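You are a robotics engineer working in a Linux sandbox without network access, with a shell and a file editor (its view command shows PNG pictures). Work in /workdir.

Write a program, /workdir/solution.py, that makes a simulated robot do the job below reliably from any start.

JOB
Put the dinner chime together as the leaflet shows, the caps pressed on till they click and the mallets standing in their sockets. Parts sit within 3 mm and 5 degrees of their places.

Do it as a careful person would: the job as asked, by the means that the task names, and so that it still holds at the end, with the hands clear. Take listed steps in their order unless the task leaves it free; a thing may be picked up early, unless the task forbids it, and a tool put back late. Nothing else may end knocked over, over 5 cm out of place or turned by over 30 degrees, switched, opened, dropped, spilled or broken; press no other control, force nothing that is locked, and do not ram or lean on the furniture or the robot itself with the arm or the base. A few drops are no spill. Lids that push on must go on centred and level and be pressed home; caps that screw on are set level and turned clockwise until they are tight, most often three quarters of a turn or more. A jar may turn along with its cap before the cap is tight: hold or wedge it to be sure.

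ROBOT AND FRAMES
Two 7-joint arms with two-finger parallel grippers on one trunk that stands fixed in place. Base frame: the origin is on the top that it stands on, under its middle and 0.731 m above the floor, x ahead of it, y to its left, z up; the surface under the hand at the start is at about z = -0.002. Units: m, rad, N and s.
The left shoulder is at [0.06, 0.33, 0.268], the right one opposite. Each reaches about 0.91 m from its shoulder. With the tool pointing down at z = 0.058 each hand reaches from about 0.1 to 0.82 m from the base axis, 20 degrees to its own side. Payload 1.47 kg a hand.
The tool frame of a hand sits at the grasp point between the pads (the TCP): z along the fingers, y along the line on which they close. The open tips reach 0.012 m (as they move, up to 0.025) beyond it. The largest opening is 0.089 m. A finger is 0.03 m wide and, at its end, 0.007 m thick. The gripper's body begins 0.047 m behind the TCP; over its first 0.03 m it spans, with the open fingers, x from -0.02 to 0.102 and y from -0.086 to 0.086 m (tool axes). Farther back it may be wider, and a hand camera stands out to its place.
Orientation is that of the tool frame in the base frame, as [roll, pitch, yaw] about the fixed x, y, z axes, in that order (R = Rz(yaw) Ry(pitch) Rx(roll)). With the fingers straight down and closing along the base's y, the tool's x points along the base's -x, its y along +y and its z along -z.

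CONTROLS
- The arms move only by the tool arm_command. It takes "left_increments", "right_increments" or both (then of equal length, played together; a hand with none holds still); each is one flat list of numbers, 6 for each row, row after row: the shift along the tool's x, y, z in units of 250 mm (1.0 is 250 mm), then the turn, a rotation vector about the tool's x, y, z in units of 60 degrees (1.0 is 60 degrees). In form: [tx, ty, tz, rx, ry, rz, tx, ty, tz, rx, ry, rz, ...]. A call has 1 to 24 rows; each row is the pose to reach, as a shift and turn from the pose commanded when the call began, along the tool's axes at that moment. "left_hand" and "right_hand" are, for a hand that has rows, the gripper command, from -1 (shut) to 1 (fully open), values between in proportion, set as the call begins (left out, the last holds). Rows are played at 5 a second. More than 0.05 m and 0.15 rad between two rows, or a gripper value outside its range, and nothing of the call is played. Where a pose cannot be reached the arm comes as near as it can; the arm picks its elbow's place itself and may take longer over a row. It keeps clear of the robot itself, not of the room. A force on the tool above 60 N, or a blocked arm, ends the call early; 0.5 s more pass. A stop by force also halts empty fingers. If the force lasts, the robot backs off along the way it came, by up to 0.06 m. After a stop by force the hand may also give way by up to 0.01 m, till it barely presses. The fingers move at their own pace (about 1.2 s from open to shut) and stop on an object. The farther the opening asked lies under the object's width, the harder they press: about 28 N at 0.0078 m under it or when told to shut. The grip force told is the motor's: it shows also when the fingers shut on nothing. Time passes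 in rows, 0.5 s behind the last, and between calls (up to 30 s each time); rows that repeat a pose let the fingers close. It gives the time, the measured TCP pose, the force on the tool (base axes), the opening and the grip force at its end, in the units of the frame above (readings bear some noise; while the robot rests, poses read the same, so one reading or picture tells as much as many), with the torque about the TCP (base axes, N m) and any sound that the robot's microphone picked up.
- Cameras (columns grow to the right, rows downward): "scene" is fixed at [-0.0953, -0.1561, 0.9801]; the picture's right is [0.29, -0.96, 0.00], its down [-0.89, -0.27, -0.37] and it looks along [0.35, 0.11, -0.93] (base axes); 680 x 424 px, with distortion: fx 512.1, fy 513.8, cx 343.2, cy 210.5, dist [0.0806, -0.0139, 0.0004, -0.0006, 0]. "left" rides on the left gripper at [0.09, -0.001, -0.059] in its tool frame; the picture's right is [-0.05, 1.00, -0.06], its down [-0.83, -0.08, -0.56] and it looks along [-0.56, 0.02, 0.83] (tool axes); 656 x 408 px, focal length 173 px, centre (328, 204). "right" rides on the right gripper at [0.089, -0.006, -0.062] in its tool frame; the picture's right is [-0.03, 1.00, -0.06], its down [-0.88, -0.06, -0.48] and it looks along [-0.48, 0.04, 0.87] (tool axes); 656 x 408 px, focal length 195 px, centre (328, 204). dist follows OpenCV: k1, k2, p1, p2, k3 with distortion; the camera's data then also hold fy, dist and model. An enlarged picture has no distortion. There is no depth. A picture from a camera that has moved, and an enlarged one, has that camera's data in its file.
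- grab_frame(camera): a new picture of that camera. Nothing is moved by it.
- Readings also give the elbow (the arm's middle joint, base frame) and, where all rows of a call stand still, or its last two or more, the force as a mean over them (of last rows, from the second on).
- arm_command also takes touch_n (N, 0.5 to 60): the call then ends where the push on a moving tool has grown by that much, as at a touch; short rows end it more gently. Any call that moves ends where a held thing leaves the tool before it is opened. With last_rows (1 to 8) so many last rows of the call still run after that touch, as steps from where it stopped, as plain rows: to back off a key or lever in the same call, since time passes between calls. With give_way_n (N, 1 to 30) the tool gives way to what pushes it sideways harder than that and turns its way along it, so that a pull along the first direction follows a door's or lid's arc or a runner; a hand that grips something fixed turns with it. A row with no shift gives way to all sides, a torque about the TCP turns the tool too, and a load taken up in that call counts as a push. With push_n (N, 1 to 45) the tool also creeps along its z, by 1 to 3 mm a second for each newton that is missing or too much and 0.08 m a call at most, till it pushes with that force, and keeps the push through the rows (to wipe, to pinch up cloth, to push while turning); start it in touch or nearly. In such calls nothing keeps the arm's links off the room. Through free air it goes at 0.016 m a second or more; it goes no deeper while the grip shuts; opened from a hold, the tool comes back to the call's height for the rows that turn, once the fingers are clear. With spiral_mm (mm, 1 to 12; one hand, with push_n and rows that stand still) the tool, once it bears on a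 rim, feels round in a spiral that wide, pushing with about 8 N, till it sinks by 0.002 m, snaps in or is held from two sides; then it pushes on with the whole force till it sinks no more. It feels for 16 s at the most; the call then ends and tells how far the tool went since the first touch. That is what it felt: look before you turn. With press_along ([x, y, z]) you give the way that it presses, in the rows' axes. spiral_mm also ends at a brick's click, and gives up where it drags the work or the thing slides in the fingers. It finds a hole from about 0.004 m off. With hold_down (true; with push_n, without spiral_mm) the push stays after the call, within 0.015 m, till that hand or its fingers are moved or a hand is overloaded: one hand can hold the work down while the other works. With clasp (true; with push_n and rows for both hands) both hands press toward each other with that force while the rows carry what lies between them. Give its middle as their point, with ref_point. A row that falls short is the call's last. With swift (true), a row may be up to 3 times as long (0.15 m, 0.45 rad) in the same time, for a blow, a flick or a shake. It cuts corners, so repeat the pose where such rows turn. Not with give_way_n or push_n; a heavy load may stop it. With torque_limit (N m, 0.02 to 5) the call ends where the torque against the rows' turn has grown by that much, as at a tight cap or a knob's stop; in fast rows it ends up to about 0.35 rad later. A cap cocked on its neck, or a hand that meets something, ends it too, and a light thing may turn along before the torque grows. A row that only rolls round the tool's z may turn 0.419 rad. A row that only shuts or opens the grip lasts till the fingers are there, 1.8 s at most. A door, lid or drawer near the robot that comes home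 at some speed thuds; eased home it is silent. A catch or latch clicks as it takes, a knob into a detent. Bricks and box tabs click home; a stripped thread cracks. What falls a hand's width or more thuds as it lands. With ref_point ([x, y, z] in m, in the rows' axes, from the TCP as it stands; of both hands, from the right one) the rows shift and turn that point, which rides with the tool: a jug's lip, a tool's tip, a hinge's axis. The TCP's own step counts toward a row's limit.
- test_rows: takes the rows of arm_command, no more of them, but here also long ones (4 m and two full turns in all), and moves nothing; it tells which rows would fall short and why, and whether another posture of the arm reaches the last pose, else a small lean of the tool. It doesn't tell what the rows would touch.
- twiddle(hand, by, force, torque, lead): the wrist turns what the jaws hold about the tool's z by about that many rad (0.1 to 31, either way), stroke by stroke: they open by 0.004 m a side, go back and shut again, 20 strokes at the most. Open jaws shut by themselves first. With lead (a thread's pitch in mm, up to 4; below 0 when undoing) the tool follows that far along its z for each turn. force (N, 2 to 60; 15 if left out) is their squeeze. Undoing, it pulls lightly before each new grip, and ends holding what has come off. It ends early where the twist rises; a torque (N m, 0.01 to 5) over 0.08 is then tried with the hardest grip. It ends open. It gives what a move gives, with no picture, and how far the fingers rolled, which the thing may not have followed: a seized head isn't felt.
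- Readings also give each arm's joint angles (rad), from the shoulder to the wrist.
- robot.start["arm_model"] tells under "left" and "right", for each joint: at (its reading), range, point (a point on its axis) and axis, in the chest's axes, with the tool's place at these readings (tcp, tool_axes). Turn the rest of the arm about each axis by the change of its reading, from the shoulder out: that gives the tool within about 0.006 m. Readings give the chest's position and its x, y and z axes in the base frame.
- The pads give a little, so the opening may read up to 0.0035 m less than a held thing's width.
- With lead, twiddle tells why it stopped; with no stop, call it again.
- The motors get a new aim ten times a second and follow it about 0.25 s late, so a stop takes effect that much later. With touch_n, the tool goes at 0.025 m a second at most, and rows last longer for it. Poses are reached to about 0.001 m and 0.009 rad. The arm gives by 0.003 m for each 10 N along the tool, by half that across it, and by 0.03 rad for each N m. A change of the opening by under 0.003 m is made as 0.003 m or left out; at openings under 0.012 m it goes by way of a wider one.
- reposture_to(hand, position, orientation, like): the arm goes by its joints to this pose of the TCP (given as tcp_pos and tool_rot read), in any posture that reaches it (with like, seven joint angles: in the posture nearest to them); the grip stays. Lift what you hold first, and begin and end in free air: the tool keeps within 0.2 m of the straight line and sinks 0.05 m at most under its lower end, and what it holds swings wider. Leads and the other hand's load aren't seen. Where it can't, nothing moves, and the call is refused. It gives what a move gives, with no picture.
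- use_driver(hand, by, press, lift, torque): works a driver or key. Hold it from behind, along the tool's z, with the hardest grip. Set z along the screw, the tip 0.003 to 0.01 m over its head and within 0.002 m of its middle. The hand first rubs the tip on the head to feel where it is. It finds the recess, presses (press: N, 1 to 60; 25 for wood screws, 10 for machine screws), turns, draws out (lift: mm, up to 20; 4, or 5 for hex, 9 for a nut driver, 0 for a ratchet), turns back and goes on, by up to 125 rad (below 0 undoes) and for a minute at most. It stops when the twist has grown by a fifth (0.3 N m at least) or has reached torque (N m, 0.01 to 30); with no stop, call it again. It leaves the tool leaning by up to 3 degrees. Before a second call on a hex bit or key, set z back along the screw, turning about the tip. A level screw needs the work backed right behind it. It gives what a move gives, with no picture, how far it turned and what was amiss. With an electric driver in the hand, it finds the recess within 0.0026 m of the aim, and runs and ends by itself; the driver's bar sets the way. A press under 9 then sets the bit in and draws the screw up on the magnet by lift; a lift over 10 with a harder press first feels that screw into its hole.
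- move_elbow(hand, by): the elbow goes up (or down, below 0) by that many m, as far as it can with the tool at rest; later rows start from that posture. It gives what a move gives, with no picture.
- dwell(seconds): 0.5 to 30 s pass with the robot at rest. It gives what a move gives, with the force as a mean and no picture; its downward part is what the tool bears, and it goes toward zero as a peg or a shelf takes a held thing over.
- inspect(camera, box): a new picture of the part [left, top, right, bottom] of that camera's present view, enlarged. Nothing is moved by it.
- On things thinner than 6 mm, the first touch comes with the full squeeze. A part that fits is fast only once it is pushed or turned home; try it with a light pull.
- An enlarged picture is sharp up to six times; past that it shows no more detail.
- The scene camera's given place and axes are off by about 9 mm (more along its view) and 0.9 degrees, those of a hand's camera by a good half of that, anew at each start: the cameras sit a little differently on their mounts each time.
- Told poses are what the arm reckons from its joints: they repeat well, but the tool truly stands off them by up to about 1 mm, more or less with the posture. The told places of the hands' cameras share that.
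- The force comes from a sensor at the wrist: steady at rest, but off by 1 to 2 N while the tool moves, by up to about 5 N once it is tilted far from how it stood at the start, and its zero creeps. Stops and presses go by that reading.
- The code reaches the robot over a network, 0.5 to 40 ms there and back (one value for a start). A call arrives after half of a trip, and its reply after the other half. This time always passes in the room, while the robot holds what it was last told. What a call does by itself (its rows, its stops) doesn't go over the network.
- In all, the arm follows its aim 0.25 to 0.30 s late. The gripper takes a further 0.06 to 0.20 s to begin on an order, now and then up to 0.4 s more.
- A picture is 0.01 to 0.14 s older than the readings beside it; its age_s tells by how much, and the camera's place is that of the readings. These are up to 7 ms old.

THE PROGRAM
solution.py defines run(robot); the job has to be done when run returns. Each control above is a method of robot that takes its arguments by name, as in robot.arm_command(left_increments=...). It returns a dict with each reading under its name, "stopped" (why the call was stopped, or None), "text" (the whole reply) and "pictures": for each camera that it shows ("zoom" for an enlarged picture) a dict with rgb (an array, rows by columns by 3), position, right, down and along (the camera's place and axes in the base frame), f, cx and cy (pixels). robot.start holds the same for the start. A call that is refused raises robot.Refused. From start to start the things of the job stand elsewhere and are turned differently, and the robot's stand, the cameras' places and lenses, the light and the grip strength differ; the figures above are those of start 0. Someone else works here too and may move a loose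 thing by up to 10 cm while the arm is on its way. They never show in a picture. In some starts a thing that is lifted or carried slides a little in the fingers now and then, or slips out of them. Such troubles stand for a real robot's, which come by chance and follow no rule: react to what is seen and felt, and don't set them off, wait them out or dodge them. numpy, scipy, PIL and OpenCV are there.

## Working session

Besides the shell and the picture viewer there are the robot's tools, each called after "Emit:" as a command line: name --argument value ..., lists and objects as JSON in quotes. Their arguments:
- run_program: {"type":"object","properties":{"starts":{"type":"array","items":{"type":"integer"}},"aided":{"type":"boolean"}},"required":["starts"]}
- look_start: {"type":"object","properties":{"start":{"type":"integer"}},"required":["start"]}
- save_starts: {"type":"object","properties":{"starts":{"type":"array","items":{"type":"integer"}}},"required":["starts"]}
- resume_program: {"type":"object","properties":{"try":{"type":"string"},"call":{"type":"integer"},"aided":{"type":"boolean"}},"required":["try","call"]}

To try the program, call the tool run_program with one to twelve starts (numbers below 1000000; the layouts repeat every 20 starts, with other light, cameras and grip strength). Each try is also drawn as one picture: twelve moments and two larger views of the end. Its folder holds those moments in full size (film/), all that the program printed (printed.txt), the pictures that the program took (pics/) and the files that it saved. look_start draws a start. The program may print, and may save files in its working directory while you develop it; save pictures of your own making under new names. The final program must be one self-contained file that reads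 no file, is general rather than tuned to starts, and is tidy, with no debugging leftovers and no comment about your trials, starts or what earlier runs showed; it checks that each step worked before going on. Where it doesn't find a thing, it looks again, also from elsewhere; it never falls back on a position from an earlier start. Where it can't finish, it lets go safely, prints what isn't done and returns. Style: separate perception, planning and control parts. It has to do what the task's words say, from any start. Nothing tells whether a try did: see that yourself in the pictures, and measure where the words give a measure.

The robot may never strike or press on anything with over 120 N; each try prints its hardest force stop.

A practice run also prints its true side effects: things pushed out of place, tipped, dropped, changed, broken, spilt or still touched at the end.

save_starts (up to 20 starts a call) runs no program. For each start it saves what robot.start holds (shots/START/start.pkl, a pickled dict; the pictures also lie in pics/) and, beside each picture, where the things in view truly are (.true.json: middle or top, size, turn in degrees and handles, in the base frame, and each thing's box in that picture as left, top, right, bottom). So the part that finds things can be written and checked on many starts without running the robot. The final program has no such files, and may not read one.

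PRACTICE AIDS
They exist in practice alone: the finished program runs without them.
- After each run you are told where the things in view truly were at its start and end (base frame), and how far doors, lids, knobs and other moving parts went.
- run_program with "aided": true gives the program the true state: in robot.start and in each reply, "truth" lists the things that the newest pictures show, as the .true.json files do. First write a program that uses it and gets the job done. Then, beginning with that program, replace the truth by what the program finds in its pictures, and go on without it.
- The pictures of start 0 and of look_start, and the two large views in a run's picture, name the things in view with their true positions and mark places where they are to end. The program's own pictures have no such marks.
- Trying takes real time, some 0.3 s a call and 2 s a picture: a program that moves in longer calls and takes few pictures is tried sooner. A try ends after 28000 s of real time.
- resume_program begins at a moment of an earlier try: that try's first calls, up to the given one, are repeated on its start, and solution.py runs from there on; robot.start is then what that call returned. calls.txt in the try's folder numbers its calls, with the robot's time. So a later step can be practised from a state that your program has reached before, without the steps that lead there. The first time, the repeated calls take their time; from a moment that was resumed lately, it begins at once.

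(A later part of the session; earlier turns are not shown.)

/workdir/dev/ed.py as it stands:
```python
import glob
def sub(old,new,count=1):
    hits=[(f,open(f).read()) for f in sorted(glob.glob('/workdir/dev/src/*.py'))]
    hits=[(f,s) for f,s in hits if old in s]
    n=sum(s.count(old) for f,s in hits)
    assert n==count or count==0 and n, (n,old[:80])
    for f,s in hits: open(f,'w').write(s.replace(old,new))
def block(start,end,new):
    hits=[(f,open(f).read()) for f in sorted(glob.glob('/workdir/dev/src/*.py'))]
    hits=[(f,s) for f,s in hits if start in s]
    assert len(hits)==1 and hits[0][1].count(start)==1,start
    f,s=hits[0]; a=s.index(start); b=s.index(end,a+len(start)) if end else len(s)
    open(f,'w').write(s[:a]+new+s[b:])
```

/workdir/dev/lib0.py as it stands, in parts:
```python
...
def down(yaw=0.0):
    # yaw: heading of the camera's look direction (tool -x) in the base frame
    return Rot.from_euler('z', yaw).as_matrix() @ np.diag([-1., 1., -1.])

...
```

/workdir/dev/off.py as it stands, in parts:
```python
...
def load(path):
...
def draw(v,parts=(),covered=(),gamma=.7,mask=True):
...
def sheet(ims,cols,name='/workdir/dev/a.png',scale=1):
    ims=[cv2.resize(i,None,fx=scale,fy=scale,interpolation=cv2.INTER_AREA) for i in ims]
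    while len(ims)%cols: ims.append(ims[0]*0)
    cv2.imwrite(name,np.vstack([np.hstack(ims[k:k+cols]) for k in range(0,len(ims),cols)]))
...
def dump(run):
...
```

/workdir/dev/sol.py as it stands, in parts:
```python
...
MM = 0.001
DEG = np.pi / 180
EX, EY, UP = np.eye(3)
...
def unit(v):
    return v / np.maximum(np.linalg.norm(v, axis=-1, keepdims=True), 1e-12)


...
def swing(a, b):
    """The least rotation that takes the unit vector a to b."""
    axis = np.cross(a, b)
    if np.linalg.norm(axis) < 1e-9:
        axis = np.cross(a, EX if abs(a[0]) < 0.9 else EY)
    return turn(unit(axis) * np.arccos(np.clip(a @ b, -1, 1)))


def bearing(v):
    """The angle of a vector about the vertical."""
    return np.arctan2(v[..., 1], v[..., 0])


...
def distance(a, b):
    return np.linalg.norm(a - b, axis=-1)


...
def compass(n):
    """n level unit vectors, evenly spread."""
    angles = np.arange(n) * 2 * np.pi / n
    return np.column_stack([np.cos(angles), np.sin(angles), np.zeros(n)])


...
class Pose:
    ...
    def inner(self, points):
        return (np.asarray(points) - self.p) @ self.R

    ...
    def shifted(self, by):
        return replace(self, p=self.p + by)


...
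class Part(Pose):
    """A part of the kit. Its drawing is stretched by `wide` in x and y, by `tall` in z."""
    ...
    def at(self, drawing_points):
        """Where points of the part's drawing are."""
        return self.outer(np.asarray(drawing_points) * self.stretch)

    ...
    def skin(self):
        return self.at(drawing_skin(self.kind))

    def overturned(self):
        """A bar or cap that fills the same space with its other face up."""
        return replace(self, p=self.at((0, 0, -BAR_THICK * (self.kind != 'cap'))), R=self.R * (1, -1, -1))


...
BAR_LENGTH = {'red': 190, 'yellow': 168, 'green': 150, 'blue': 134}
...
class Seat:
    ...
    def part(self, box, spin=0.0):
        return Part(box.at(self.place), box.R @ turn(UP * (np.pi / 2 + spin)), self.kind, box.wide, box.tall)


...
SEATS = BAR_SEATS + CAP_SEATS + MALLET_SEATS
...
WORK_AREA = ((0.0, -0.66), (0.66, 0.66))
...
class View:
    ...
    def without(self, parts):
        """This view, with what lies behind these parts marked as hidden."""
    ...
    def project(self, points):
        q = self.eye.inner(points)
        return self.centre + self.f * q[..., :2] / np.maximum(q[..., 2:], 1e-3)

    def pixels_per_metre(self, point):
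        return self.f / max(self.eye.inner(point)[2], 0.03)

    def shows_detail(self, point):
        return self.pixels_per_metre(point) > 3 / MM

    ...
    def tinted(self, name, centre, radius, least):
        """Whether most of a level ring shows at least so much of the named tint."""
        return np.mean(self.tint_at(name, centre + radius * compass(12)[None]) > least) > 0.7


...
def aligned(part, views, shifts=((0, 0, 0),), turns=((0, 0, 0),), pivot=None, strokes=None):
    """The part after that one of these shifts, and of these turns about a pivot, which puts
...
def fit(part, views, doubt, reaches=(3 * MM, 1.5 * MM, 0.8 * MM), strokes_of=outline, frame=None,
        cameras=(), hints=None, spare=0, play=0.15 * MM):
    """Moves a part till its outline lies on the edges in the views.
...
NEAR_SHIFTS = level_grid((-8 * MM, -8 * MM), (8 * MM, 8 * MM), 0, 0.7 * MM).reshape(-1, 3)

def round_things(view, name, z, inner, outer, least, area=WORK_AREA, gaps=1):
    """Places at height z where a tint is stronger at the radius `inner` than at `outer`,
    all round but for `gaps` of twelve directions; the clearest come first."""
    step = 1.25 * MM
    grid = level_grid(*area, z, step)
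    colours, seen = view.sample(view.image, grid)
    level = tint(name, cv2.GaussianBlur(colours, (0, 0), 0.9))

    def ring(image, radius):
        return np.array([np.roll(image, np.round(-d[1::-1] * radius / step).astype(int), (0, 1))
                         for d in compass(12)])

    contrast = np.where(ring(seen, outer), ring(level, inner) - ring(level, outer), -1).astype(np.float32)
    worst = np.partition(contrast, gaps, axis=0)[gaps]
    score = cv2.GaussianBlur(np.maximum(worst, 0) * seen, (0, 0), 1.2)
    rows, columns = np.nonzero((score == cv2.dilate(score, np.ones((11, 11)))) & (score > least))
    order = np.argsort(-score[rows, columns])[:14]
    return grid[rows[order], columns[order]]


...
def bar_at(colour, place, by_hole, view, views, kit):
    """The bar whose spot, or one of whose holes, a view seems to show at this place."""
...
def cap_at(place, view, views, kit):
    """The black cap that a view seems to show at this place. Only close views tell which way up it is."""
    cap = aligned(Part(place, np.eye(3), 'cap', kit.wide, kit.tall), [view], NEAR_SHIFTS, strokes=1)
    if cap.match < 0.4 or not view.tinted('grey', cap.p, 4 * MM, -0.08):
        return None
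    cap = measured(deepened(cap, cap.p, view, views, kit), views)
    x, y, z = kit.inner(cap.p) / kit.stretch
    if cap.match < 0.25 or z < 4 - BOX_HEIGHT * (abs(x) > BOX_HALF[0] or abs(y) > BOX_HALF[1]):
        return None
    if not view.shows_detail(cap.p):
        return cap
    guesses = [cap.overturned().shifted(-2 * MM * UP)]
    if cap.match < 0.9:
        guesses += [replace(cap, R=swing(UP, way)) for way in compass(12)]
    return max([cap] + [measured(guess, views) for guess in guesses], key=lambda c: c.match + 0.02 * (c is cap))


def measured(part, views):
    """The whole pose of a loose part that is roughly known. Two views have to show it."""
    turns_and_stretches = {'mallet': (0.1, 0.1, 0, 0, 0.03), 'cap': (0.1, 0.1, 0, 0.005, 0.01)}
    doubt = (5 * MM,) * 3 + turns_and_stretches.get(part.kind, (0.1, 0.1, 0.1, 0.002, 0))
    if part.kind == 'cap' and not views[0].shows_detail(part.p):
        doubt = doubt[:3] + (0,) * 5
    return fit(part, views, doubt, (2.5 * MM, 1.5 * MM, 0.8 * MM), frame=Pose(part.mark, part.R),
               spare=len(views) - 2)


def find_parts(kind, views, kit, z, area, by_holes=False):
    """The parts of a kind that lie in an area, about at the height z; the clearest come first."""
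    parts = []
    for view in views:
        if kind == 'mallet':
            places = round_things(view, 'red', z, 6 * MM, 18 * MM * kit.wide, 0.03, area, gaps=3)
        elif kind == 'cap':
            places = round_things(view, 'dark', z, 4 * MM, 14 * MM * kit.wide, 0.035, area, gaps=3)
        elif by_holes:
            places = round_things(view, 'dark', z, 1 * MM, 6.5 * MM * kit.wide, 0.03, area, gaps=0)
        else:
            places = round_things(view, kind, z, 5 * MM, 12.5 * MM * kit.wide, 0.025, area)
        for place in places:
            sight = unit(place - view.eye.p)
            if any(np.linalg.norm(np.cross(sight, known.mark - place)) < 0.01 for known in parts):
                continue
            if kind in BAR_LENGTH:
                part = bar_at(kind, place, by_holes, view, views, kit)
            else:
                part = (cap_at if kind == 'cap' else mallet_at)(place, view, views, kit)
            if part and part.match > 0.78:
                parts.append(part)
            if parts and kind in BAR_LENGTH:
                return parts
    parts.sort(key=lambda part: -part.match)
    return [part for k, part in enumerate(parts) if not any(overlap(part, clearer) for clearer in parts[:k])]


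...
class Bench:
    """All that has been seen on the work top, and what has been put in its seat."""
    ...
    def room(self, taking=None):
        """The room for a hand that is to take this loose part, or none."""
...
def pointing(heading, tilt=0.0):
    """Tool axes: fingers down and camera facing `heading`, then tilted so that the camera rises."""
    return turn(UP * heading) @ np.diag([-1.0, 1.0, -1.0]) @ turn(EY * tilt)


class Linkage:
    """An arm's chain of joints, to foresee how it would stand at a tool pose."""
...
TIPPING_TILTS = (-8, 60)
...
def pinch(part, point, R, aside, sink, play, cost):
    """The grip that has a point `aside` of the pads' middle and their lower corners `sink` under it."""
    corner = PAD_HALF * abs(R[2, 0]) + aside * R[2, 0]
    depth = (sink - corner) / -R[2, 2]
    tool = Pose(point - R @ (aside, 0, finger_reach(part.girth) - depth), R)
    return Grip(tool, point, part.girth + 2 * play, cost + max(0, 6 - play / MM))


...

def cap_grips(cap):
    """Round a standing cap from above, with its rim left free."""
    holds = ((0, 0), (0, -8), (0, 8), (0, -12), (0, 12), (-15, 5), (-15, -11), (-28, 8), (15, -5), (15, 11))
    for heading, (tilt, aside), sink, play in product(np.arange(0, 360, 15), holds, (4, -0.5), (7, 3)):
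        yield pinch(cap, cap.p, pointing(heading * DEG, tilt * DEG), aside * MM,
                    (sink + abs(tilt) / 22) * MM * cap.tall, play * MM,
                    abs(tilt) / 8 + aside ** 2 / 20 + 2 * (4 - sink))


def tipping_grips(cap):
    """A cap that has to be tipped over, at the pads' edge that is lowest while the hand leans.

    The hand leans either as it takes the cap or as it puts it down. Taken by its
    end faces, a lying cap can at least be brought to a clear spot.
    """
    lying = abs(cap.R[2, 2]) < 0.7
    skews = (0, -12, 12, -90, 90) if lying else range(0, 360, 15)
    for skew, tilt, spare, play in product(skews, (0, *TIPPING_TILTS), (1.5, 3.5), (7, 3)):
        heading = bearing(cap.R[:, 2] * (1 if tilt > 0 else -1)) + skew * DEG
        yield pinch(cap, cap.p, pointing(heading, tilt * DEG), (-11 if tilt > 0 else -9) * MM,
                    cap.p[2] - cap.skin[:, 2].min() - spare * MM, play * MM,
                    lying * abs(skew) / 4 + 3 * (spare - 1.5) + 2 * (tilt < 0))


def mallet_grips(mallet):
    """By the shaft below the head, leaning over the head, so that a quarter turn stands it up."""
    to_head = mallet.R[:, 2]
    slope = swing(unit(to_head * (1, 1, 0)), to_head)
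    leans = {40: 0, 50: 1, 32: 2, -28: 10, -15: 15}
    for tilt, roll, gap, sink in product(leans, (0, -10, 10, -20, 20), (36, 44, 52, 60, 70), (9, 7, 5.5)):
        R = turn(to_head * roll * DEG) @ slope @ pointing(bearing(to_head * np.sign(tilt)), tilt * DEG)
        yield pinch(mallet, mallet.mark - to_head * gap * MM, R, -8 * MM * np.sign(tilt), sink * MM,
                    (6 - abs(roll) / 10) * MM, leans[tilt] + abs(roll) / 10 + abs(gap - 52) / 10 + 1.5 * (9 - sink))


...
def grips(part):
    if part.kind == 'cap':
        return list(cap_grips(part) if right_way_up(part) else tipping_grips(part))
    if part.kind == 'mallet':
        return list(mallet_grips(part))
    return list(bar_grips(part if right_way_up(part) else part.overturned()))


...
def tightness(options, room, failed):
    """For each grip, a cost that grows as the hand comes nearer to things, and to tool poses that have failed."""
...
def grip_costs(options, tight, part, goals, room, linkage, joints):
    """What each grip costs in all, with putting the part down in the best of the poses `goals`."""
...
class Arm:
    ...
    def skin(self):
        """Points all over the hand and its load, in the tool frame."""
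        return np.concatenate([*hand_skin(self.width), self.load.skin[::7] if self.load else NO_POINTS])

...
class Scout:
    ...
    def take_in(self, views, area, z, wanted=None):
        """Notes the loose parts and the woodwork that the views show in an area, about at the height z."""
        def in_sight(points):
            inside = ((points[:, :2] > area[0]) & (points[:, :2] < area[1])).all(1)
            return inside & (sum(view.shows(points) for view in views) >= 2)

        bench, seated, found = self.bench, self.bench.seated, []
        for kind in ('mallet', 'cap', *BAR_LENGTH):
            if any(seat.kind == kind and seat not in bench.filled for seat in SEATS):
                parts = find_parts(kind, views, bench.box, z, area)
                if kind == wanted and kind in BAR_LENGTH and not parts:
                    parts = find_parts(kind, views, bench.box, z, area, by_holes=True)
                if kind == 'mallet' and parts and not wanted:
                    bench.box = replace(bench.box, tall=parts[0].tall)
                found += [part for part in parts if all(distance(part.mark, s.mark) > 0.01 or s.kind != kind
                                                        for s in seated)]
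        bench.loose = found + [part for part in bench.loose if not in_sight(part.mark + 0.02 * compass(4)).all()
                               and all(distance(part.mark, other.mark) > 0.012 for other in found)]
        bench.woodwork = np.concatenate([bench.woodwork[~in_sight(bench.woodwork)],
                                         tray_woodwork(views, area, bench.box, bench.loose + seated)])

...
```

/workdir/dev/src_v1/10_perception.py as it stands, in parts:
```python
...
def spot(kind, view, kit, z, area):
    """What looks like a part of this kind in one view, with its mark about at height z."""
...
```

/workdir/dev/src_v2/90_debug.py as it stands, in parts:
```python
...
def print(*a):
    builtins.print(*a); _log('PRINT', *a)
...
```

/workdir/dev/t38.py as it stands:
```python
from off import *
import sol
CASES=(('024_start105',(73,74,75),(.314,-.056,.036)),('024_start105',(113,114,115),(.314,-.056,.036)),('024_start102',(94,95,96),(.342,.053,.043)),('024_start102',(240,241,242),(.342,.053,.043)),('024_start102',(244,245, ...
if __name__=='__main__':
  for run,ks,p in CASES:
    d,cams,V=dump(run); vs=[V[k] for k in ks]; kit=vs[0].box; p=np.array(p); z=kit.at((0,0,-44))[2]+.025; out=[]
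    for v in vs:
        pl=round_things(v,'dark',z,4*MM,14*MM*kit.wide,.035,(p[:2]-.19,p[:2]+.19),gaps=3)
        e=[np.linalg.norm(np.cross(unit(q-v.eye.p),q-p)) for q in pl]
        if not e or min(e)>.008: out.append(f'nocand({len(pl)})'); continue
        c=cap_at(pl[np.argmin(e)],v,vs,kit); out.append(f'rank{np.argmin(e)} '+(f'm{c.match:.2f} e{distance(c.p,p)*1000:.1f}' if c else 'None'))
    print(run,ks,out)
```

```bash
cd /workdir/dev && cat > e34.py <<'E'
from ed import *
sub('''    if not view.shows_detail(cap.p):
        return cap
    guesses = [cap.overturned().shifted(-2 * MM * UP)]
    if cap.match < 0.9:
        guesses += [replace(cap, R=swing(UP, way)) for way in compass(12)]
''','''    in_detail = view.shows_detail(cap.p)
    guesses = [cap.overturned().shifted(-2 * MM * UP)] * int(in_detail)
    if cap.match < (0.9 if in_detail else 0.8):
        guesses += [replace(cap, R=swing(UP, way)) for way in compass(12)[:None if in_detail else 6]]
''')
sub('''        doubt = doubt[:3] + (0,) * 5
''','''        doubt = doubt[:3] + (0.1 * (1 - part.R[2, 2]),) * 2 + (0,) * 3
''')
sub('''def find_parts(kind, views, kit, z, area, by_holes=False):
    """The parts of a kind that lie in an area, about at the height z; the clearest come first."""
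''','''def find_parts(kind, views, kit, z, area, fallen=False):
    """The parts of a kind that lie in an area, about at the height z; the clearest come first.

    With `fallen`, bars may lie on their spots, and caps between things that the views mark as hiding.
    """
''')
sub('''            places = round_things(view, 'dark', z, 4 * MM, 14 * MM * kit.wide, 0.035, area, gaps=3)
        elif by_holes:
''','''            places = round_things(view, 'grey' if fallen else 'dark', z, 4 * MM, 14 * MM * kit.wide, 0.035, area,
                                  gaps=9 if fallen else 3)
        elif fallen:
''')
sub("bar_at(kind, place, by_holes, view","bar_at(kind, place, fallen, view")
E
python e34.py; cat > t40.py <<'E'
from t38 import *
for run,ks,p in CASES:
    d,cams,V=dump(run); vs=[V[k] for k in ks]; kit=vs[0].box; p=np.array(p)
    seated=[s.part(kit) for s in vs[0].filled]
    t=time.time()
    area=np.array([kit.skin.min(0),kit.skin.max(0)])[:,:2]
    a=find_parts('cap',vs,kit,kit.at((0,0,-19))[2],area)
    b=find_parts('cap',[v.without(seated) for v in vs],kit,kit.at((0,0,8))[2],area,True)
    f=lambda L:[f'm{c.match:.2f} {kit.inner(c.p)*1000} ax{c.R[:,2]@kit.R}' for c in L if all(distance(c.p,s.p)>.01 for s in seated)]
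    np.set_printoptions(precision=1)
    print(run,ks,vs[0].shows_detail(p),kit.inner(p)*1000,f'{time.time()-t:.1f}s','\n  ',f(a),'\n  ',f(b))
E
python t40.py
```

```text
024_start105 (73, 74, 75) False [-11.1  51.    7.6] 3.3s 
   [] 
   ['m0.97 [-12.1  51.    7.7] ax[-1.   0.2  0.1]']
024_start105 (113, 114, 115) False [-10.3  51.4   7.6] 5.7s 
   [] 
   ['m0.85 [-10.7  52.    5.1] ax[ 0.2  1.  -0.1]']
024_start102 (94, 95, 96) False [-7.8  3.6  7.5] 3.6s 
   ['m0.89 [-10.1   3.7   6.1] ax[-1.  -0.   0.1]', 'm0.88 [  81.1 -101.9  -36. ] ax[-1.  -0.2  0.1]'] 
   ['m0.89 [  81.1 -101.9  -36.1] ax[-1.  -0.2  0.1]', 'm0.82 [-9.8  3.6  9.5] ax[-0.  0.  1.]']
024_start102 (240, 241, 242) True [-8.3  4.   7.5] 4.6s 
   [] 
   []
024_start102 (244, 245, 246) True [-8.3  4.   7.5] 3.6s 
   [] 
   ['m0.80 [-9.3  4.3  6.8] ax[1.  0.1 0. ]']
024_start102 (101, 102, 103) False [-9.2 58.1  8.5] 4.4s 
   ['m0.89 [  80.8 -101.6  -35.7] ax[-1.  -0.2  0.1]', 'm0.88 [-8.7  4.   9.6] ax[-1.  0.  0.]', 'm0.85 [-9.  59.9 10.6] ax[-1.  -0.2 -0.1]'] 
   ['m0.90 [  80.8 -101.6  -35.8] ax[-1.  -0.2  0.1]', 'm0.89 [-9.4  4.1  7.7] ax[-1. -0.  0.]', 'm0.85 [-10.3  59.8   9.9] ax[-0.9 -0.4  0. ]']
024_start104 (106, 107, 108) False [-8.2 25.7  7.1] 3.3s 
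   ['m0.88 [-7.6 25.3  7.5] ax[ 1.   0.  -0.2]'] 
   ['m0.82 [-8.3 24.6  5.8] ax[-0. -0.  1.]']
```

```bash
cd /workdir/dev && cat > t41.py <<'E'
from t38 import *
ims=[]
for run,ks,p in CASES[3:5]:
    d,cams,V=dump(run); vs=[V[k] for k in ks]; kit=vs[0].box; p=np.array(p)
    seated=[s.part(kit) for s in vs[0].filled]
    for ws in (vs,[v.without(seated) for v in vs]):
      for sgn in (1,-1):
        c=measured(Part(p,swing(UP,sgn*kit.R[:,0]),'cap',kit.wide,kit.tall),ws); print(c.match,kit.inner(c.p)*1000,c.R[:,2]@kit.R,[round(fit(c,[w],(0,)*8,(.8*MM,)).match,2) for w in ws])
    for v in ws:
        u=v.project(p); s=v.pixels_per_metre(p)*0.025
        M=np.array([[200/s,0,200-u[0]*200/s],[0,200/s,200-u[1]*200/s]])
        ims.append(cv2.warpAffine(draw(v,[c]),M,(400,400),flags=cv2.INTER_CUBIC))
sheet(ims,3)
E
python t41.py
```

```text
0.7355769230769231 [-9.055  3.998  9.774] [ 0.991  0.038 -0.129] [0.64, 0.73, 0.77]
0.7884615384615384 [-9.48   4.216  9.386] [-0.99  -0.014  0.138] [0.39, 0.8, 0.81]
0.8765432098765431 [-9.24   4.359  7.419] [0.996 0.092 0.019] [0.81, 0.89, 0.96]
0.7456140350877194 [-9.923  4.289  7.829] [-0.995 -0.097  0.037] [0.69, 0.7, 0.85]
0.6634615384615385 [-8.641  4.33   8.393] [ 0.996  0.085 -0.023] [0.44, 0.74, 0.62]
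0.5432692307692308 [-9.354  4.444 10.28 ] [-0.997 -0.07   0.04 ] [0.45, 0.6, 0.51]
0.7799050632911393 [-9.279  4.26   7.038] [0.994 0.094 0.051] [0.73, 0.78, 0.78]
0.8212530712530712 [-9.583  4.34   7.713] [-0.996 -0.093 -0.003] [0.54, 0.82, 0.82]
```

View /workdir/dev/a.png

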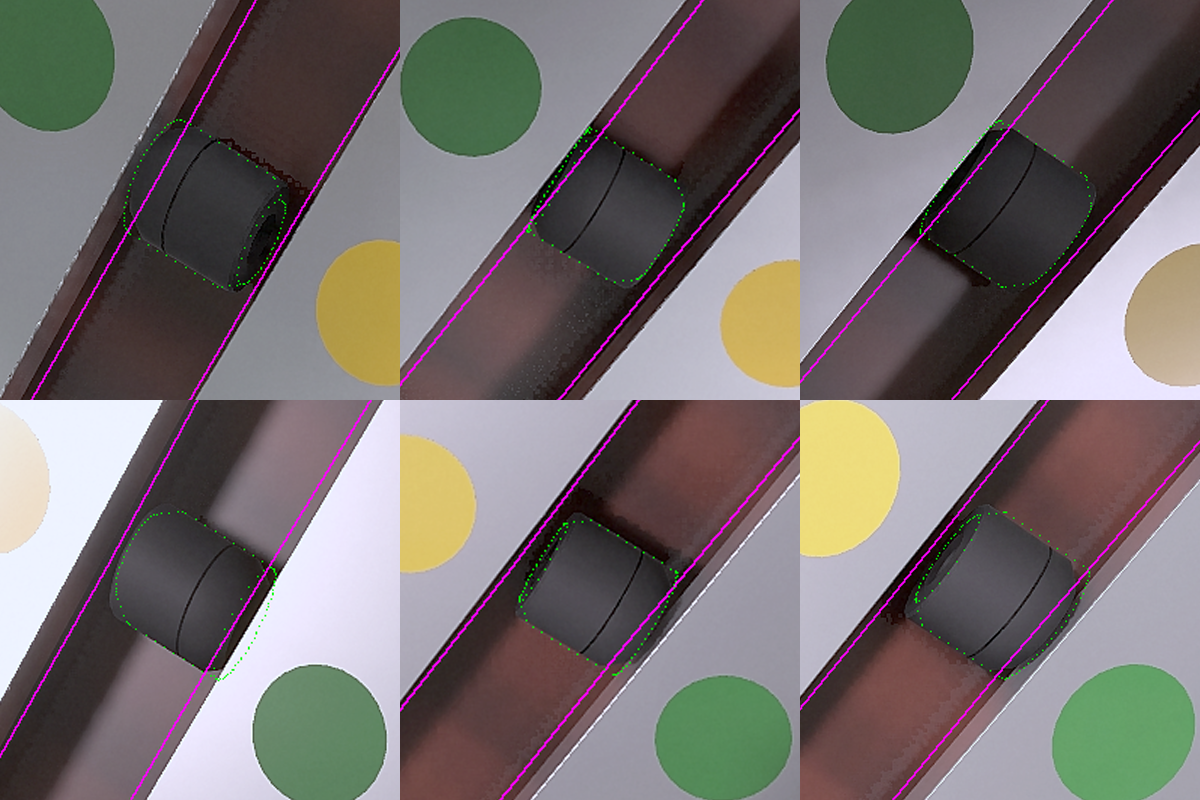

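```bash
cd /workdir/dev && cat > t42.py <<'E'
from t38 import *
for run,ks,p in CASES:
    d,cams,V=dump(run); vs=[V[k] for k in ks]; kit=vs[0].box; p=np.array(p)
    seated=[s.part(kit) for s in vs[0].filled]; vs=[v.without(seated) for v in vs]
    area=np.array([kit.skin.min(0),kit.skin.max(0)])[:,:2]
    for name in ('grey','dark'):
      out=[]
      for v in vs:
        pl=round_things(v,name,kit.at((0,0,8))[2],4*MM,14*MM*kit.wide,.035,area,gaps=9)
        e=[np.linalg.norm(np.cross(unit(q-v.eye.p),q-p)) for q in pl]
        if not e or min(e)>.01: out.append(f'nocand({len(pl)})'); continue
        q=pl[np.argmin(e)]
        a=aligned(Part(q, np.eye(3), 'cap', kit.wide, kit.tall), [v], NEAR_SHIFTS, strokes=1)
        c=cap_at(q,v,vs,kit); out.append(f'r{np.argmin(e)}/{len(pl)} a{a.match:.2f} g{int(v.tinted("grey", a.p, 4 * MM, -0.08))} '+(f'm{c.match:.2f} e{distance(c.p,p)*1000:.1f}' if c else 'None'))
      print(ks,name,out)
E
python t42.py
```

```text
(73, 74, 75) grey ['r5/14 a0.50 g1 m0.97 e1.0', 'r10/14 a0.73 g1 m0.81 e1.6', 'r13/14 a0.65 g1 m0.82 e2.4']
(73, 74, 75) dark ['r5/14 a0.50 g1 m0.96 e0.9', 'r5/14 a0.76 g1 m0.81 e1.9', 'r7/14 a0.64 g1 m0.83 e1.6']
(113, 114, 115) grey ['r11/14 a0.63 g1 None', 'r13/14 a0.65 g1 m0.85 e2.6', 'nocand(14)']
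(113, 114, 115) dark ['r5/14 a0.63 g1 m0.82 e1.4', 'r5/14 a0.64 g1 m0.85 e2.6', 'nocand(14)']
(94, 95, 96) grey ['r5/14 a0.59 g1 m0.82 e2.8', 'nocand(14)', 'r11/14 a0.54 g1 m0.81 e3.4']
(94, 95, 96) dark ['r2/14 a0.59 g1 m0.82 e3.3', 'r10/14 a0.63 g1 m0.95 e2.5', 'r7/14 a0.57 g1 m0.81 e3.4']
(240, 241, 242) grey ['r0/3 a0.58 g1 m0.76 e1.9', 'r0/6 a0.56 g1 m0.68 e5.2', 'r0/3 a0.60 g1 m0.67 e5.3']
(240, 241, 242) dark ['r0/4 a0.59 g1 m0.76 e1.7', 'r3/12 a0.56 g1 m0.67 e5.2', 'r1/6 a0.57 g1 m0.66 e5.2']
(244, 245, 246) grey ['nocand(1)', 'r0/4 a0.65 g1 m0.80 e1.3', 'r0/3 a0.61 g1 m0.83 e1.4']
(244, 245, 246) dark ['r4/6 a0.59 g1 m0.68 e1.8', 'r0/9 a0.64 g1 m0.80 e1.2', 'r0/6 a0.63 g1 m0.81 e1.2']
(101, 102, 103) grey ['nocand(14)', 'nocand(14)', 'r11/14 a0.63 g1 m0.85 e2.4']
(101, 102, 103) dark ['r1/14 a0.67 g1 m0.83 e2.1', 'r5/14 a0.69 g1 m0.83 e2.1', 'r2/14 a0.60 g1 m0.83 e2.4']
(106, 107, 108) grey ['r1/14 a0.75 g1 m0.82 e1.7', 'r13/14 a0.64 g1 m0.81 e1.6', 'nocand(14)']
(106, 107, 108) dark ['r0/14 a0.72 g1 m0.82 e1.7', 'r3/14 a0.64 g1 m0.82 e1.6', 'r4/14 a0.89 g1 m0.83 e1.7']
```

```bash
cd /workdir/dev && cat > e35.py <<'E'
from ed import *
sub('''def round_things(view, name, z, inner, outer, least, area=WORK_AREA, gaps=1):
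    """Places at height z where a tint is stronger at the radius `inner` than at `outer`,
    all round but for `gaps` of twelve directions; the clearest come first."""
''','''def round_things(view, name, z, inner, outer, least, area=WORK_AREA, gaps=1, hidden=-1):
    """Places at height z where a tint is stronger at the radius `inner` than at `outer`, all round but for
    `gaps` of twelve directions; the clearest come first. Out of sight, it is taken to be stronger by `hidden`."""
''')
sub("ring(level, inner) - ring(level, outer), -1)","ring(level, inner) - ring(level, outer), hidden)")
sub('''            places = round_things(view, 'grey' if fallen else 'dark', z, 4 * MM, 14 * MM * kit.wide, 0.035, area,
                                  gaps=9 if fallen else 3)
''','''            places = round_things(view, 'dark', z, 4 * MM, 14 * MM * kit.wide, 0.035, area, 3, 0.1 * fallen)
''')
sub('''            if part and part.match > 0.78:
''','''            if part and part.match > (0.72 if fallen else 0.78):
''')
block('''        bench, seated, found = self.bench, self.bench.seated, []
''','''        bench.loose = found +''','''        def loose(kind, views, fallen):
            return [part for part in find_parts(kind, views, bench.box, z, area, fallen)
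                    if all(other.kind != kind or distance(part.mark, other.mark) > 0.01 for other in seated)]

        bench, seated, found = self.bench, self.bench.seated, []
        for kind in ('mallet', 'cap', *BAR_LENGTH):
            if any(seat.kind == kind and seat not in bench.filled for seat in SEATS):
                parts = loose(kind, views, False)
                if kind == wanted and not parts:
                    parts = loose(kind, [view.without(seated) for view in views] if kind == 'cap' else views, True)
                if kind == 'mallet' and parts and not wanted:
                    bench.box = replace(bench.box, tall=parts[0].tall)
                found += parts
''')
E
python e35.py; sed -i 's/area=np.array(\[kit.skin.min(0),kit.skin.max(0)\])\[:,:2\]/area=np.array([p-.19,p+.19])[:,:2]/; s/kit.at((0,0,8))\[2\],area,True/kit.at((0,0,8 if vs[0].shows_detail(p) else -19))[2],area,True/' t40.py; python t40.py
```

```text
024_start105 (73, 74, 75) False [-11.1  51.    7.6] 3.8s 
   ['m1.00 [178.9  64.6 -25.1] ax[0. 0. 1.]', 'm1.00 [180.  103.1 -25.1] ax[0. 0. 1.]'] 
   ['m1.00 [178.9  64.6 -25.1] ax[0. 0. 1.]', 'm1.00 [180.  103.1 -25.1] ax[0. 0. 1.]', 'm0.81 [-11.5  51.4   6.7] ax[0. 0. 1.]']
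024_start105 (113, 114, 115) False [-10.3  51.4   7.6] 7.1s 
   [] 
   ['m0.87 [-10.7  52.    5. ] ax[ 0.2  1.  -0.1]', 'm0.73 [-60.4  90.  -29.6] ax[0.  1.  0.1]', 'm0.72 [-83.1  81.2 -32.3] ax[0.2 1.  0.1]']
024_start102 (94, 95, 96) False [-7.8  3.6  7.5] 3.8s 
   ['m0.89 [-8.6  4.   9.8] ax[-1. -0.  0.]', 'm0.88 [  81.1 -101.9  -36. ] ax[-1.  -0.2  0.1]'] 
   ['m0.95 [-10.6   3.6   6.6] ax[-1.  -0.1 -0. ]', 'm0.88 [  81.1 -101.9  -36.1] ax[-1.  -0.2  0.1]']
024_start102 (240, 241, 242) True [-8.3  4.   7.5] 3.7s 
   [] 
   ['m0.82 [-9.5  4.3  6.5] ax[1.  0.1 0. ]']
024_start102 (244, 245, 246) True [-8.3  4.   7.5] 6.3s 
   [] 
   ['m0.82 [-9.6  4.3  7.6] ax[-1.  -0.1 -0. ]']
024_start102 (101, 102, 103) False [-9.2 58.1  8.5] 7.5s 
   ['m0.89 [  80.9 -101.6  -35.8] ax[-1.  -0.2  0.1]', 'm0.89 [-8.7  4.   9.7] ax[-1.  0.  0.]', 'm0.84 [-8.9 59.9 10.8] ax[-1.  -0.2 -0.2]'] 
   ['m0.90 [  80.9 -101.6  -35.8] ax[-1.  -0.2  0.1]', 'm0.89 [-9.5  4.   7.5] ax[-1.  -0.1  0. ]', 'm0.83 [-10.2  59.8   9.9] ax[-0.9 -0.4  0. ]', 'm0.76 [-93.2 195.   42.4] ax[-0.  0.  1.]']
024_start104 (106, 107, 108) False [-8.2 25.7  7.1] 3.4s 
   ['m0.88 [-7.6 25.3  7.5] ax[ 1.   0.  -0.2]'] 
   ['m0.82 [-8.3 24.6  5.8] ax[-0. -0.  1.]']
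```

```bash
cd /workdir/dev && cat > e36.py <<'E'
from ed import *
sub("(0.72 if fallen else 0.78)","(0.75 if fallen else 0.78)")
block('''def cap_grips(cap):''','''def mallet_grips''','''def cap_grips(cap):
    """Round a standing cap from above, with its rim left free; with the pads' corners where it stands in a gap."""
    holds = ((0, 0), (0, -8), (0, 8), (0, -12), (0, 12), (-15, 5), (-15, -11), (-28, 8), (15, -5), (15, 11), (42, -12))
    for heading, (tilt, aside), sink, play in product(np.arange(0, 360, 15), holds, (4, -0.5), (7, 3)):
        yield pinch(cap, cap.p, pointing(heading * DEG, tilt * DEG), aside * MM,
                    (sink + min(1.3, abs(tilt) / 22)) * MM * cap.tall, play * MM,
                    abs(tilt) / 8 + aside ** 2 / 20 + 2 * (4 - sink))


def tipping_grips(cap):
    """A cap that has to be tipped over, at the pads' edge that is lowest while the hand leans.

    The hand leans either as it takes the cap or as it puts it down. Taken by its end faces,
    or out of a gap with the pads' corners, a lying cap can at least be brought to a clear spot.
    """
    lying = abs(cap.R[2, 2]) < 0.7
    skews = (0, -12, 12, -90, 90, 180) if lying else range(0, 360, 15)
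    holds = {(0, -9): 0, (TIPPING_TILTS[0], -9): 2, (TIPPING_TILTS[1], -11): 0,
             (47, -11): 6, (47, -12.5): 6, (47, -14): 8, (30, -12): 10, (30, -13.5): 10}
    for skew, (tilt, aside), spare, play in product(skews, holds, (1.5, 3.5, 5), (7, 3)):
        heading = bearing(cap.R[:, 2] * (1 if tilt > 0 else -1)) + skew * DEG
        yield pinch(cap, cap.p, pointing(heading, tilt * DEG), aside * MM,
                    cap.p[2] - cap.skin[:, 2].min() - spare * MM, play * MM,
                    lying * min(abs(skew), 90) / 4 + 3 * (spare - 1.5) + holds[tilt, aside])


''')
E
python e36.py; cat > t43.py <<'E'
from t38 import *
st=pickle.load(open('/workdir/shots/0/start.pkl','rb'))
chest=Pose(np.array(st['chest position']),np.transpose(st['chest axes']))
LK={s:Linkage(st['arm_model'][s],chest) for s in ('left','right')}
def pose(p):
    lean = swing(-UP, p.R[:, 2])
    return f'{p.p*1000} h{np.degrees(bearing(-lean.T @ p.R[:, 0])):.0f} tilt{np.degrees(np.arcsin(p.R[2, 0])):.0f}'
def bench_of(d,v):
    b=Bench([(0,0)]+[l.shoulder[:2] for l in LK.values()]); b.box=v.box; b.filled=v.filled; b.clutter=d['clutter'].astype(float); b.woodwork=d['wood'].astype(float)
    b.loose=[Part(**p) for p in d['views'][v.k]['loose']]
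    return b
np.set_printoptions(precision=1)
if __name__=='__main__':
  for run,ks,p in CASES:
    d,cams,V=dump(run); v=V[ks[0]]; kit=v.box; p=np.array(p); b=bench_of(d,v)
    for R in (swing(UP,kit.R[:,0]),swing(UP,-kit.R[:,0]),swing(UP,kit.R[:,1]),np.eye(3)):
        c=Part(p,R,'cap',kit.wide,kit.tall); b.loose=[c]; room=b.room(c); t=time.time()
        o=grips(c); ti=tightness(o,room,[]); lk=LK['left' if p[1]>0 else 'right']
        co=grip_costs(o,ti,c,[],room,lk,np.array([.8,-.4,-.7,2.1,-.2,1.3,0])); k=co.argmin()
        print(ks,c.R[:,2]@kit.R,f'tight{ti.min():.0f} best{co[k]:.0f} t{ti[k]:.0f} g{o[k].cost:.0f}',pose(o[k].tool),o[k].tool.inner(p)*1000,f'{time.time()-t:.1f}s')
E
python t43.py
```

```text
(73, 74, 75) [ 1. -0. -0.] tight5 best29 t8 g16 [314.4 -65.2  61.7] h-88 tilt47 [-12.5  -0.   24.3] 0.1s
(73, 74, 75) [-1.  0. -0.] tight5 best27 t5 g18 [313.7 -49.   61.7] h92 tilt47 [-14.    0.   22.7] 0.1s
(73, 74, 75) [-0.  1.  0.] tight5 best49 t5 g41 [313.7 -49.   61.7] h92 tilt47 [-14.    0.   22.7] 0.1s
(73, 74, 75) [0. 0. 1.] tight5 best30 t5 g21 [314.  -47.   63.9] h90 tilt42 [-12.   -0.   26.7] 0.4s
(113, 114, 115) [1. 0. 0.] tight113 best115 t113 g0 [314.3 -65.   55.2] h92 tilt0 [-9.  -0.  19.2] 0.1s
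(113, 114, 115) [-1. -0. -0.] tight113 best114 t113 g0 [313.7 -47.   55.2] h-88 tilt0 [-9.  -0.  19.2] 0.1s
(113, 114, 115) [ 0.  1. -0.] tight113 best114 t113 g0 [323.  -55.7  55.2] h-178 tilt0 [-9.   0.  19.2] 0.1s
(113, 114, 115) [0. 0. 1.] tight112 best114 t113 g0 [314.  -56.   57.4] h-135 tilt0 [ 0.   0.  21.4] 0.4s
(94, 95, 96) [1. 0. 0.] tight13 best43 t23 g17 [342.6  47.8  67. ] h-83 tilt47 [-14.   -0.   20.2] 0.1s
(94, 95, 96) [-1. -0. -0.] tight13 best36 t13 g16 [340.6  64.1  68.5] h97 tilt47 [-11.   -0.   25.6] 0.1s
(94, 95, 96) [ 0.  1. -0.] tight13 best59 t13 g39 [340.6  64.1  68.5] h97 tilt47 [-11.    0.   25.6] 0.1s
(94, 95, 96) [-0.  0.  1.] tight13 best34 t13 g19 [342.   59.   71.3] h-90 tilt-28 [ 8.   0.  27.8] 0.4s
(240, 241, 242) [ 1.  0. -0.] tight13 best39 t22 g14 [342.6  47.8  67. ] h-84 tilt47 [-14.    0.   20.2] 0.1s
(240, 241, 242) [-1. -0. -0.] tight13 best61 t22 g36 [342.6  47.8  67. ] h-84 tilt47 [-14.   -0.   20.2] 0.1s
(240, 241, 242) [ 0.  1. -0.] tight13 best61 t22 g36 [342.6  47.8  67. ] h-84 tilt47 [-14.    0.   20.2] 0.1s
(240, 241, 242) [-0.  0.  1.] tight16 best39 t22 g16 [342.   59.   71.3] h-90 tilt-28 [ 8.   0.  27.8] 0.4s
(244, 245, 246) [ 1.  0. -0.] tight13 best39 t22 g14 [342.6  47.8  67. ] h-84 tilt47 [-14.    0.   20.2] 0.1s
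(244, 245, 246) [-1. -0. -0.] tight13 best61 t22 g36 [342.6  47.8  67. ] h-84 tilt47 [-14.   -0.   20.2] 0.1s
(244, 245, 246) [ 0.  1. -0.] tight13 best61 t22 g36 [342.6  47.8  67. ] h-84 tilt47 [-14.    0.   20.2] 0.1s
(244, 245, 246) [-0.  0.  1.] tight16 best39 t22 g16 [342.   59.   71.3] h-90 tilt-28 [ 8.   0.  27.8] 0.4s
(101, 102, 103) [1. 0. 0.] tight8 best31 t10 g18 [396.8  54.2  69.5] h-83 tilt47 [-14.    0.   22.4] 0.1s
(101, 102, 103) [-1. -0. -0.] tight8 best30 t10 g16 [394.9  69.9  69.5] h97 tilt47 [-12.5  -0.   24. ] 0.1s
(101, 102, 103) [ 0.  1. -0.] tight8 best53 t10 g39 [394.9  69.9  69.5] h97 tilt47 [-12.5   0.   24. ] 0.1s
(101, 102, 103) [-0.  0.  1.] tight5 best29 t5 g21 [396.   69.9  71.8] h90 tilt42 [-12.   -0.   26.6] 0.4s
(106, 107, 108) [ 1.  0. -0.] tight8 best36 t15 g14 [268.3  26.9  69.2] h9 tilt47 [-14.    0.   20.5] 0.1s
(106, 107, 108) [-1. -0. -0.] tight8 best58 t15 g36 [268.3  26.9  69.2] h9 tilt47 [-14.    0.   20.5] 0.1s
(106, 107, 108) [ 0.  1. -0.] tight8 best58 t15 g36 [268.3  26.9  69.2] h9 tilt47 [-14.    0.   20.5] 0.1s
(106, 107, 108) [-0. -0.  1.] tight14 best31 t14 g16 [257.2  24.4  73.4] h15 tilt-28 [ 8.  -0.  27.9] 0.4s
```

```bash
cd /workdir/dev && grep -v 'feel\|choose\|held\|track\|force' ../runs/024_start104/log.txt | sed -n '/HARNESS drop cap/,$p' | cut -c1-150 | head -50
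```

```text
 477.5 c314 v91 HARNESS drop cap 3 14
 482.4 c317 v91 PRINT While fitting the cap of the red bar: it has slipped out of the fingers.
 489.7 c324 v94 ROUND [ 217.9 -106.5  104.7] ['cap m1.00 at[ 205.2 -137.5    6.8] err[ 0.2 -0.5 -0.2] tilt0.0/0', 'cap m0.96 at[ 244.7 -226.6   12.9] 
 499.1 c331 v97 examine cap m1.00 at[ 205.3 -137.4    6.5] err[ 0.3 -0.4 -0.5] tilt0.2/0
 499.1 c331 v97  tight 0.0
 511.6 c336 v98  hover True cap m0.93 at[ 205.6 -137.8    6.5] err[ 0.6 -0.8 -0.5] tilt0.2/0
 520.7 c340 v98  picked True
 530.4 c348 v100 SEATED the cap of the red bar
 547.4 c362 v101   reply None {'heard': 'snap'}
 558.0 c371 v104 examine cap m0.97 at[ 245.  -227.    11.8] err[ 0.   0.  -0.2] tilt0.1/0
 558.0 c371 v104  tight 0.0
 570.6 c377 v105  hover True cap m0.90 at[ 244.1 -227.2   11.8] err[-0.9 -0.2 -0.2] tilt0.1/0
 579.5 c381 v105  picked True
 579.5 c382 v105 HARNESS drop cap 12 16
 586.2 c385 v105 PRINT While fitting the cap of the yellow bar: it has slipped out of the fingers.
 601.4 c395 v108 ROUND [241.   55.2 104.7] ['cap m0.94 at[ 183.1 -288.3    6.6] err[ 0.1 -0.3 -0.4] tilt0.0/89', 'cap m0.90 at[ 403.6 -206.    13.5] e
 619.9 c407 v111 examine cap m0.96 at[ 183.2 -288.     7.2] err[ 0.2 -0.   0.2] tilt88.3/89
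 619.9 c407 v111  tight 6.0
 634.6 c413 v112  hover True cap m0.95 at[ 183.5 -287.7    7.2] err[0.5 0.3 0.2] tilt88.3/89
 643.7 c417 v112  picked True
 643.7 c418 v112 HARNESS drop cap 22 53
 653.1 c422 v112 PRINT While fitting the cap of the yellow bar: it has slipped out of the fingers.
 664.2 c430 v115 ROUND [ 256.3 -258.4   69.2] ['cap m0.80 at[ 252.2 -292.4   12.7] err[ 0.2 -0.4 -0.3] tilt0.0/90', 'cap m0.79 at[ 404.8 -206.8   11.8
 674.8 c437 v118 examine cap m0.87 at[ 252.3 -292.4   13.2] err[ 0.3 -0.4  0.2] tilt90.1/90
 674.8 c437 v118  tight 112.0
 689.0 c443 v119  hover True cap m0.74 at[ 252.7 -292.3   13.2] err[ 0.7 -0.3  0.2] tilt90.1/90
 694.5 c445 v119 PRINT While fitting the cap of the yellow bar: the fingers did not get round it.
 705.2 c453 v122 examine cap m0.81 at[ 252.4 -292.4   12.5] err[ 0.4 -0.4 -0.5] tilt90.0/90
 705.2 c453 v122  tight 112.8
 705.2 c453 v122  picked False
 726.1 c462 v122 NUDGED
 735.8 c470 v125 examine cap m0.84 at[ 249.8 -293.2   12.9] err[-0.2 -0.2 -0.1] tilt90.1/90
 735.8 c470 v125  tight 112.0
 749.3 c476 v126  hover True cap m0.78 at[ 249.9 -293.1   12.9] err[-0.1 -0.1 -0.1] tilt90.1/90
 754.9 c478 v126 PRINT While fitting the cap of the yellow bar: the fingers did not get round it.
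 765.4 c486 v129 examine cap m0.87 at[ 249.7 -293.3   13.1] err[-0.3 -0.3  0.1] tilt89.8/90
 765.4 c486 v129  tight 112.6
 765.4 c486 v129  picked False
 768.8 c488 v129   short: right hand would fall short: row 24 (row 24: the arm would meet the robot's body; short by 0.034 m and 0.0 rad; another post
 768.8 c489 v129   short: right hand would fall short: row 16 (row 16: joint 4 at its end (1 is at the shoulder); short by 0.02 m and 0.0 rad; another
 768.8 c490 v129   short: right hand would fall short: row 24 (row 24: joint 4 at its end (1 is at the shoulder); short by 0.021 m and 0.0 rad; anothe
 768.8 c491 v129   short: right hand would fall short: row 24 (row 24: the arm would meet the robot's body; short by 0.051 m and 0.0 rad; another post
 768.8 c492 v129   short: right hand would fall short: row 16 (row 16: joint 4 at its end (1 is at the shoulder); short by 0.032 m and 0.0 rad; anothe
 768.8 c493 v129   short: right hand would fall short: row 24 (row 24: the arm would meet the robot's body; short by 0.052 m and 0.0 rad; another post
 768.8 c494 v129   short: right hand would fall short: row 13 (row 13: joint 4 at its end (1 is at the shoulder); short by 0.031 m and 0.0 rad; anothe
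 768.8 c495 v129   short: right hand would fall short: row 13 (row 13: joint 4 at its end (1 is at the shoulder); short by 0.044 m and 0.0 rad; no cle
 768.8 c496 v129   short: right hand would fall short: row 17 (row 17: joint 4 at its end (1 is at the shoulder); short by 0.024 m and 0.0 rad; anothe
 768.8 c497 v129   short: right hand would fall short: row 24 (row 24: the arm would meet the robot's body; short by 0.045 m and 0.0 rad; another post
 768.8 c498 v129   short: right hand would fall short: row 17 (row 17: joint 4 at its end (1 is at the shoulder); short by 0.041 m and 0.0 rad; anothe
 795.8 c507 v129 NUDGED
```

```bash
cd /workdir/dev && cat > t44.py <<'E'
from t43 import *
d,cams,V=dump('024_start104'); v=V[119]; b=bench_of(d,v)
c=min(b.loose,key=lambda p:distance(p.p,np.array([.252,-.292,.013])))
ims=[draw(V[k],[c]) for k in (116,117,118,119)]
for k,im in zip((116,117,118,119),ims[:2]):
    for q in V[k].project(b.woodwork).round().astype(int):
        if 0<=q[0]<656 and 0<=q[1]<408: im[q[1],q[0]]=(255,0,0)
sheet(ims,2)
room=b.room(c); o=grips(c); ti=tightness(o,room,[]); k=(ti+[g.cost for g in o]).argmin(); print(ti.min(),ti[k],o[k].cost,pose(o[k].tool),o[k].tool.inner(c.p)*1000,c.R[:,2],b.table)
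E
python t44.py
```

```text
14.0 14.986932972512948 19.0 [ 251.6 -291.7   38.5] h-45 tilt30 [-13.5   0.   21.4] [ 0.8 -0.5 -0. ] -0.0006972797893360222
```

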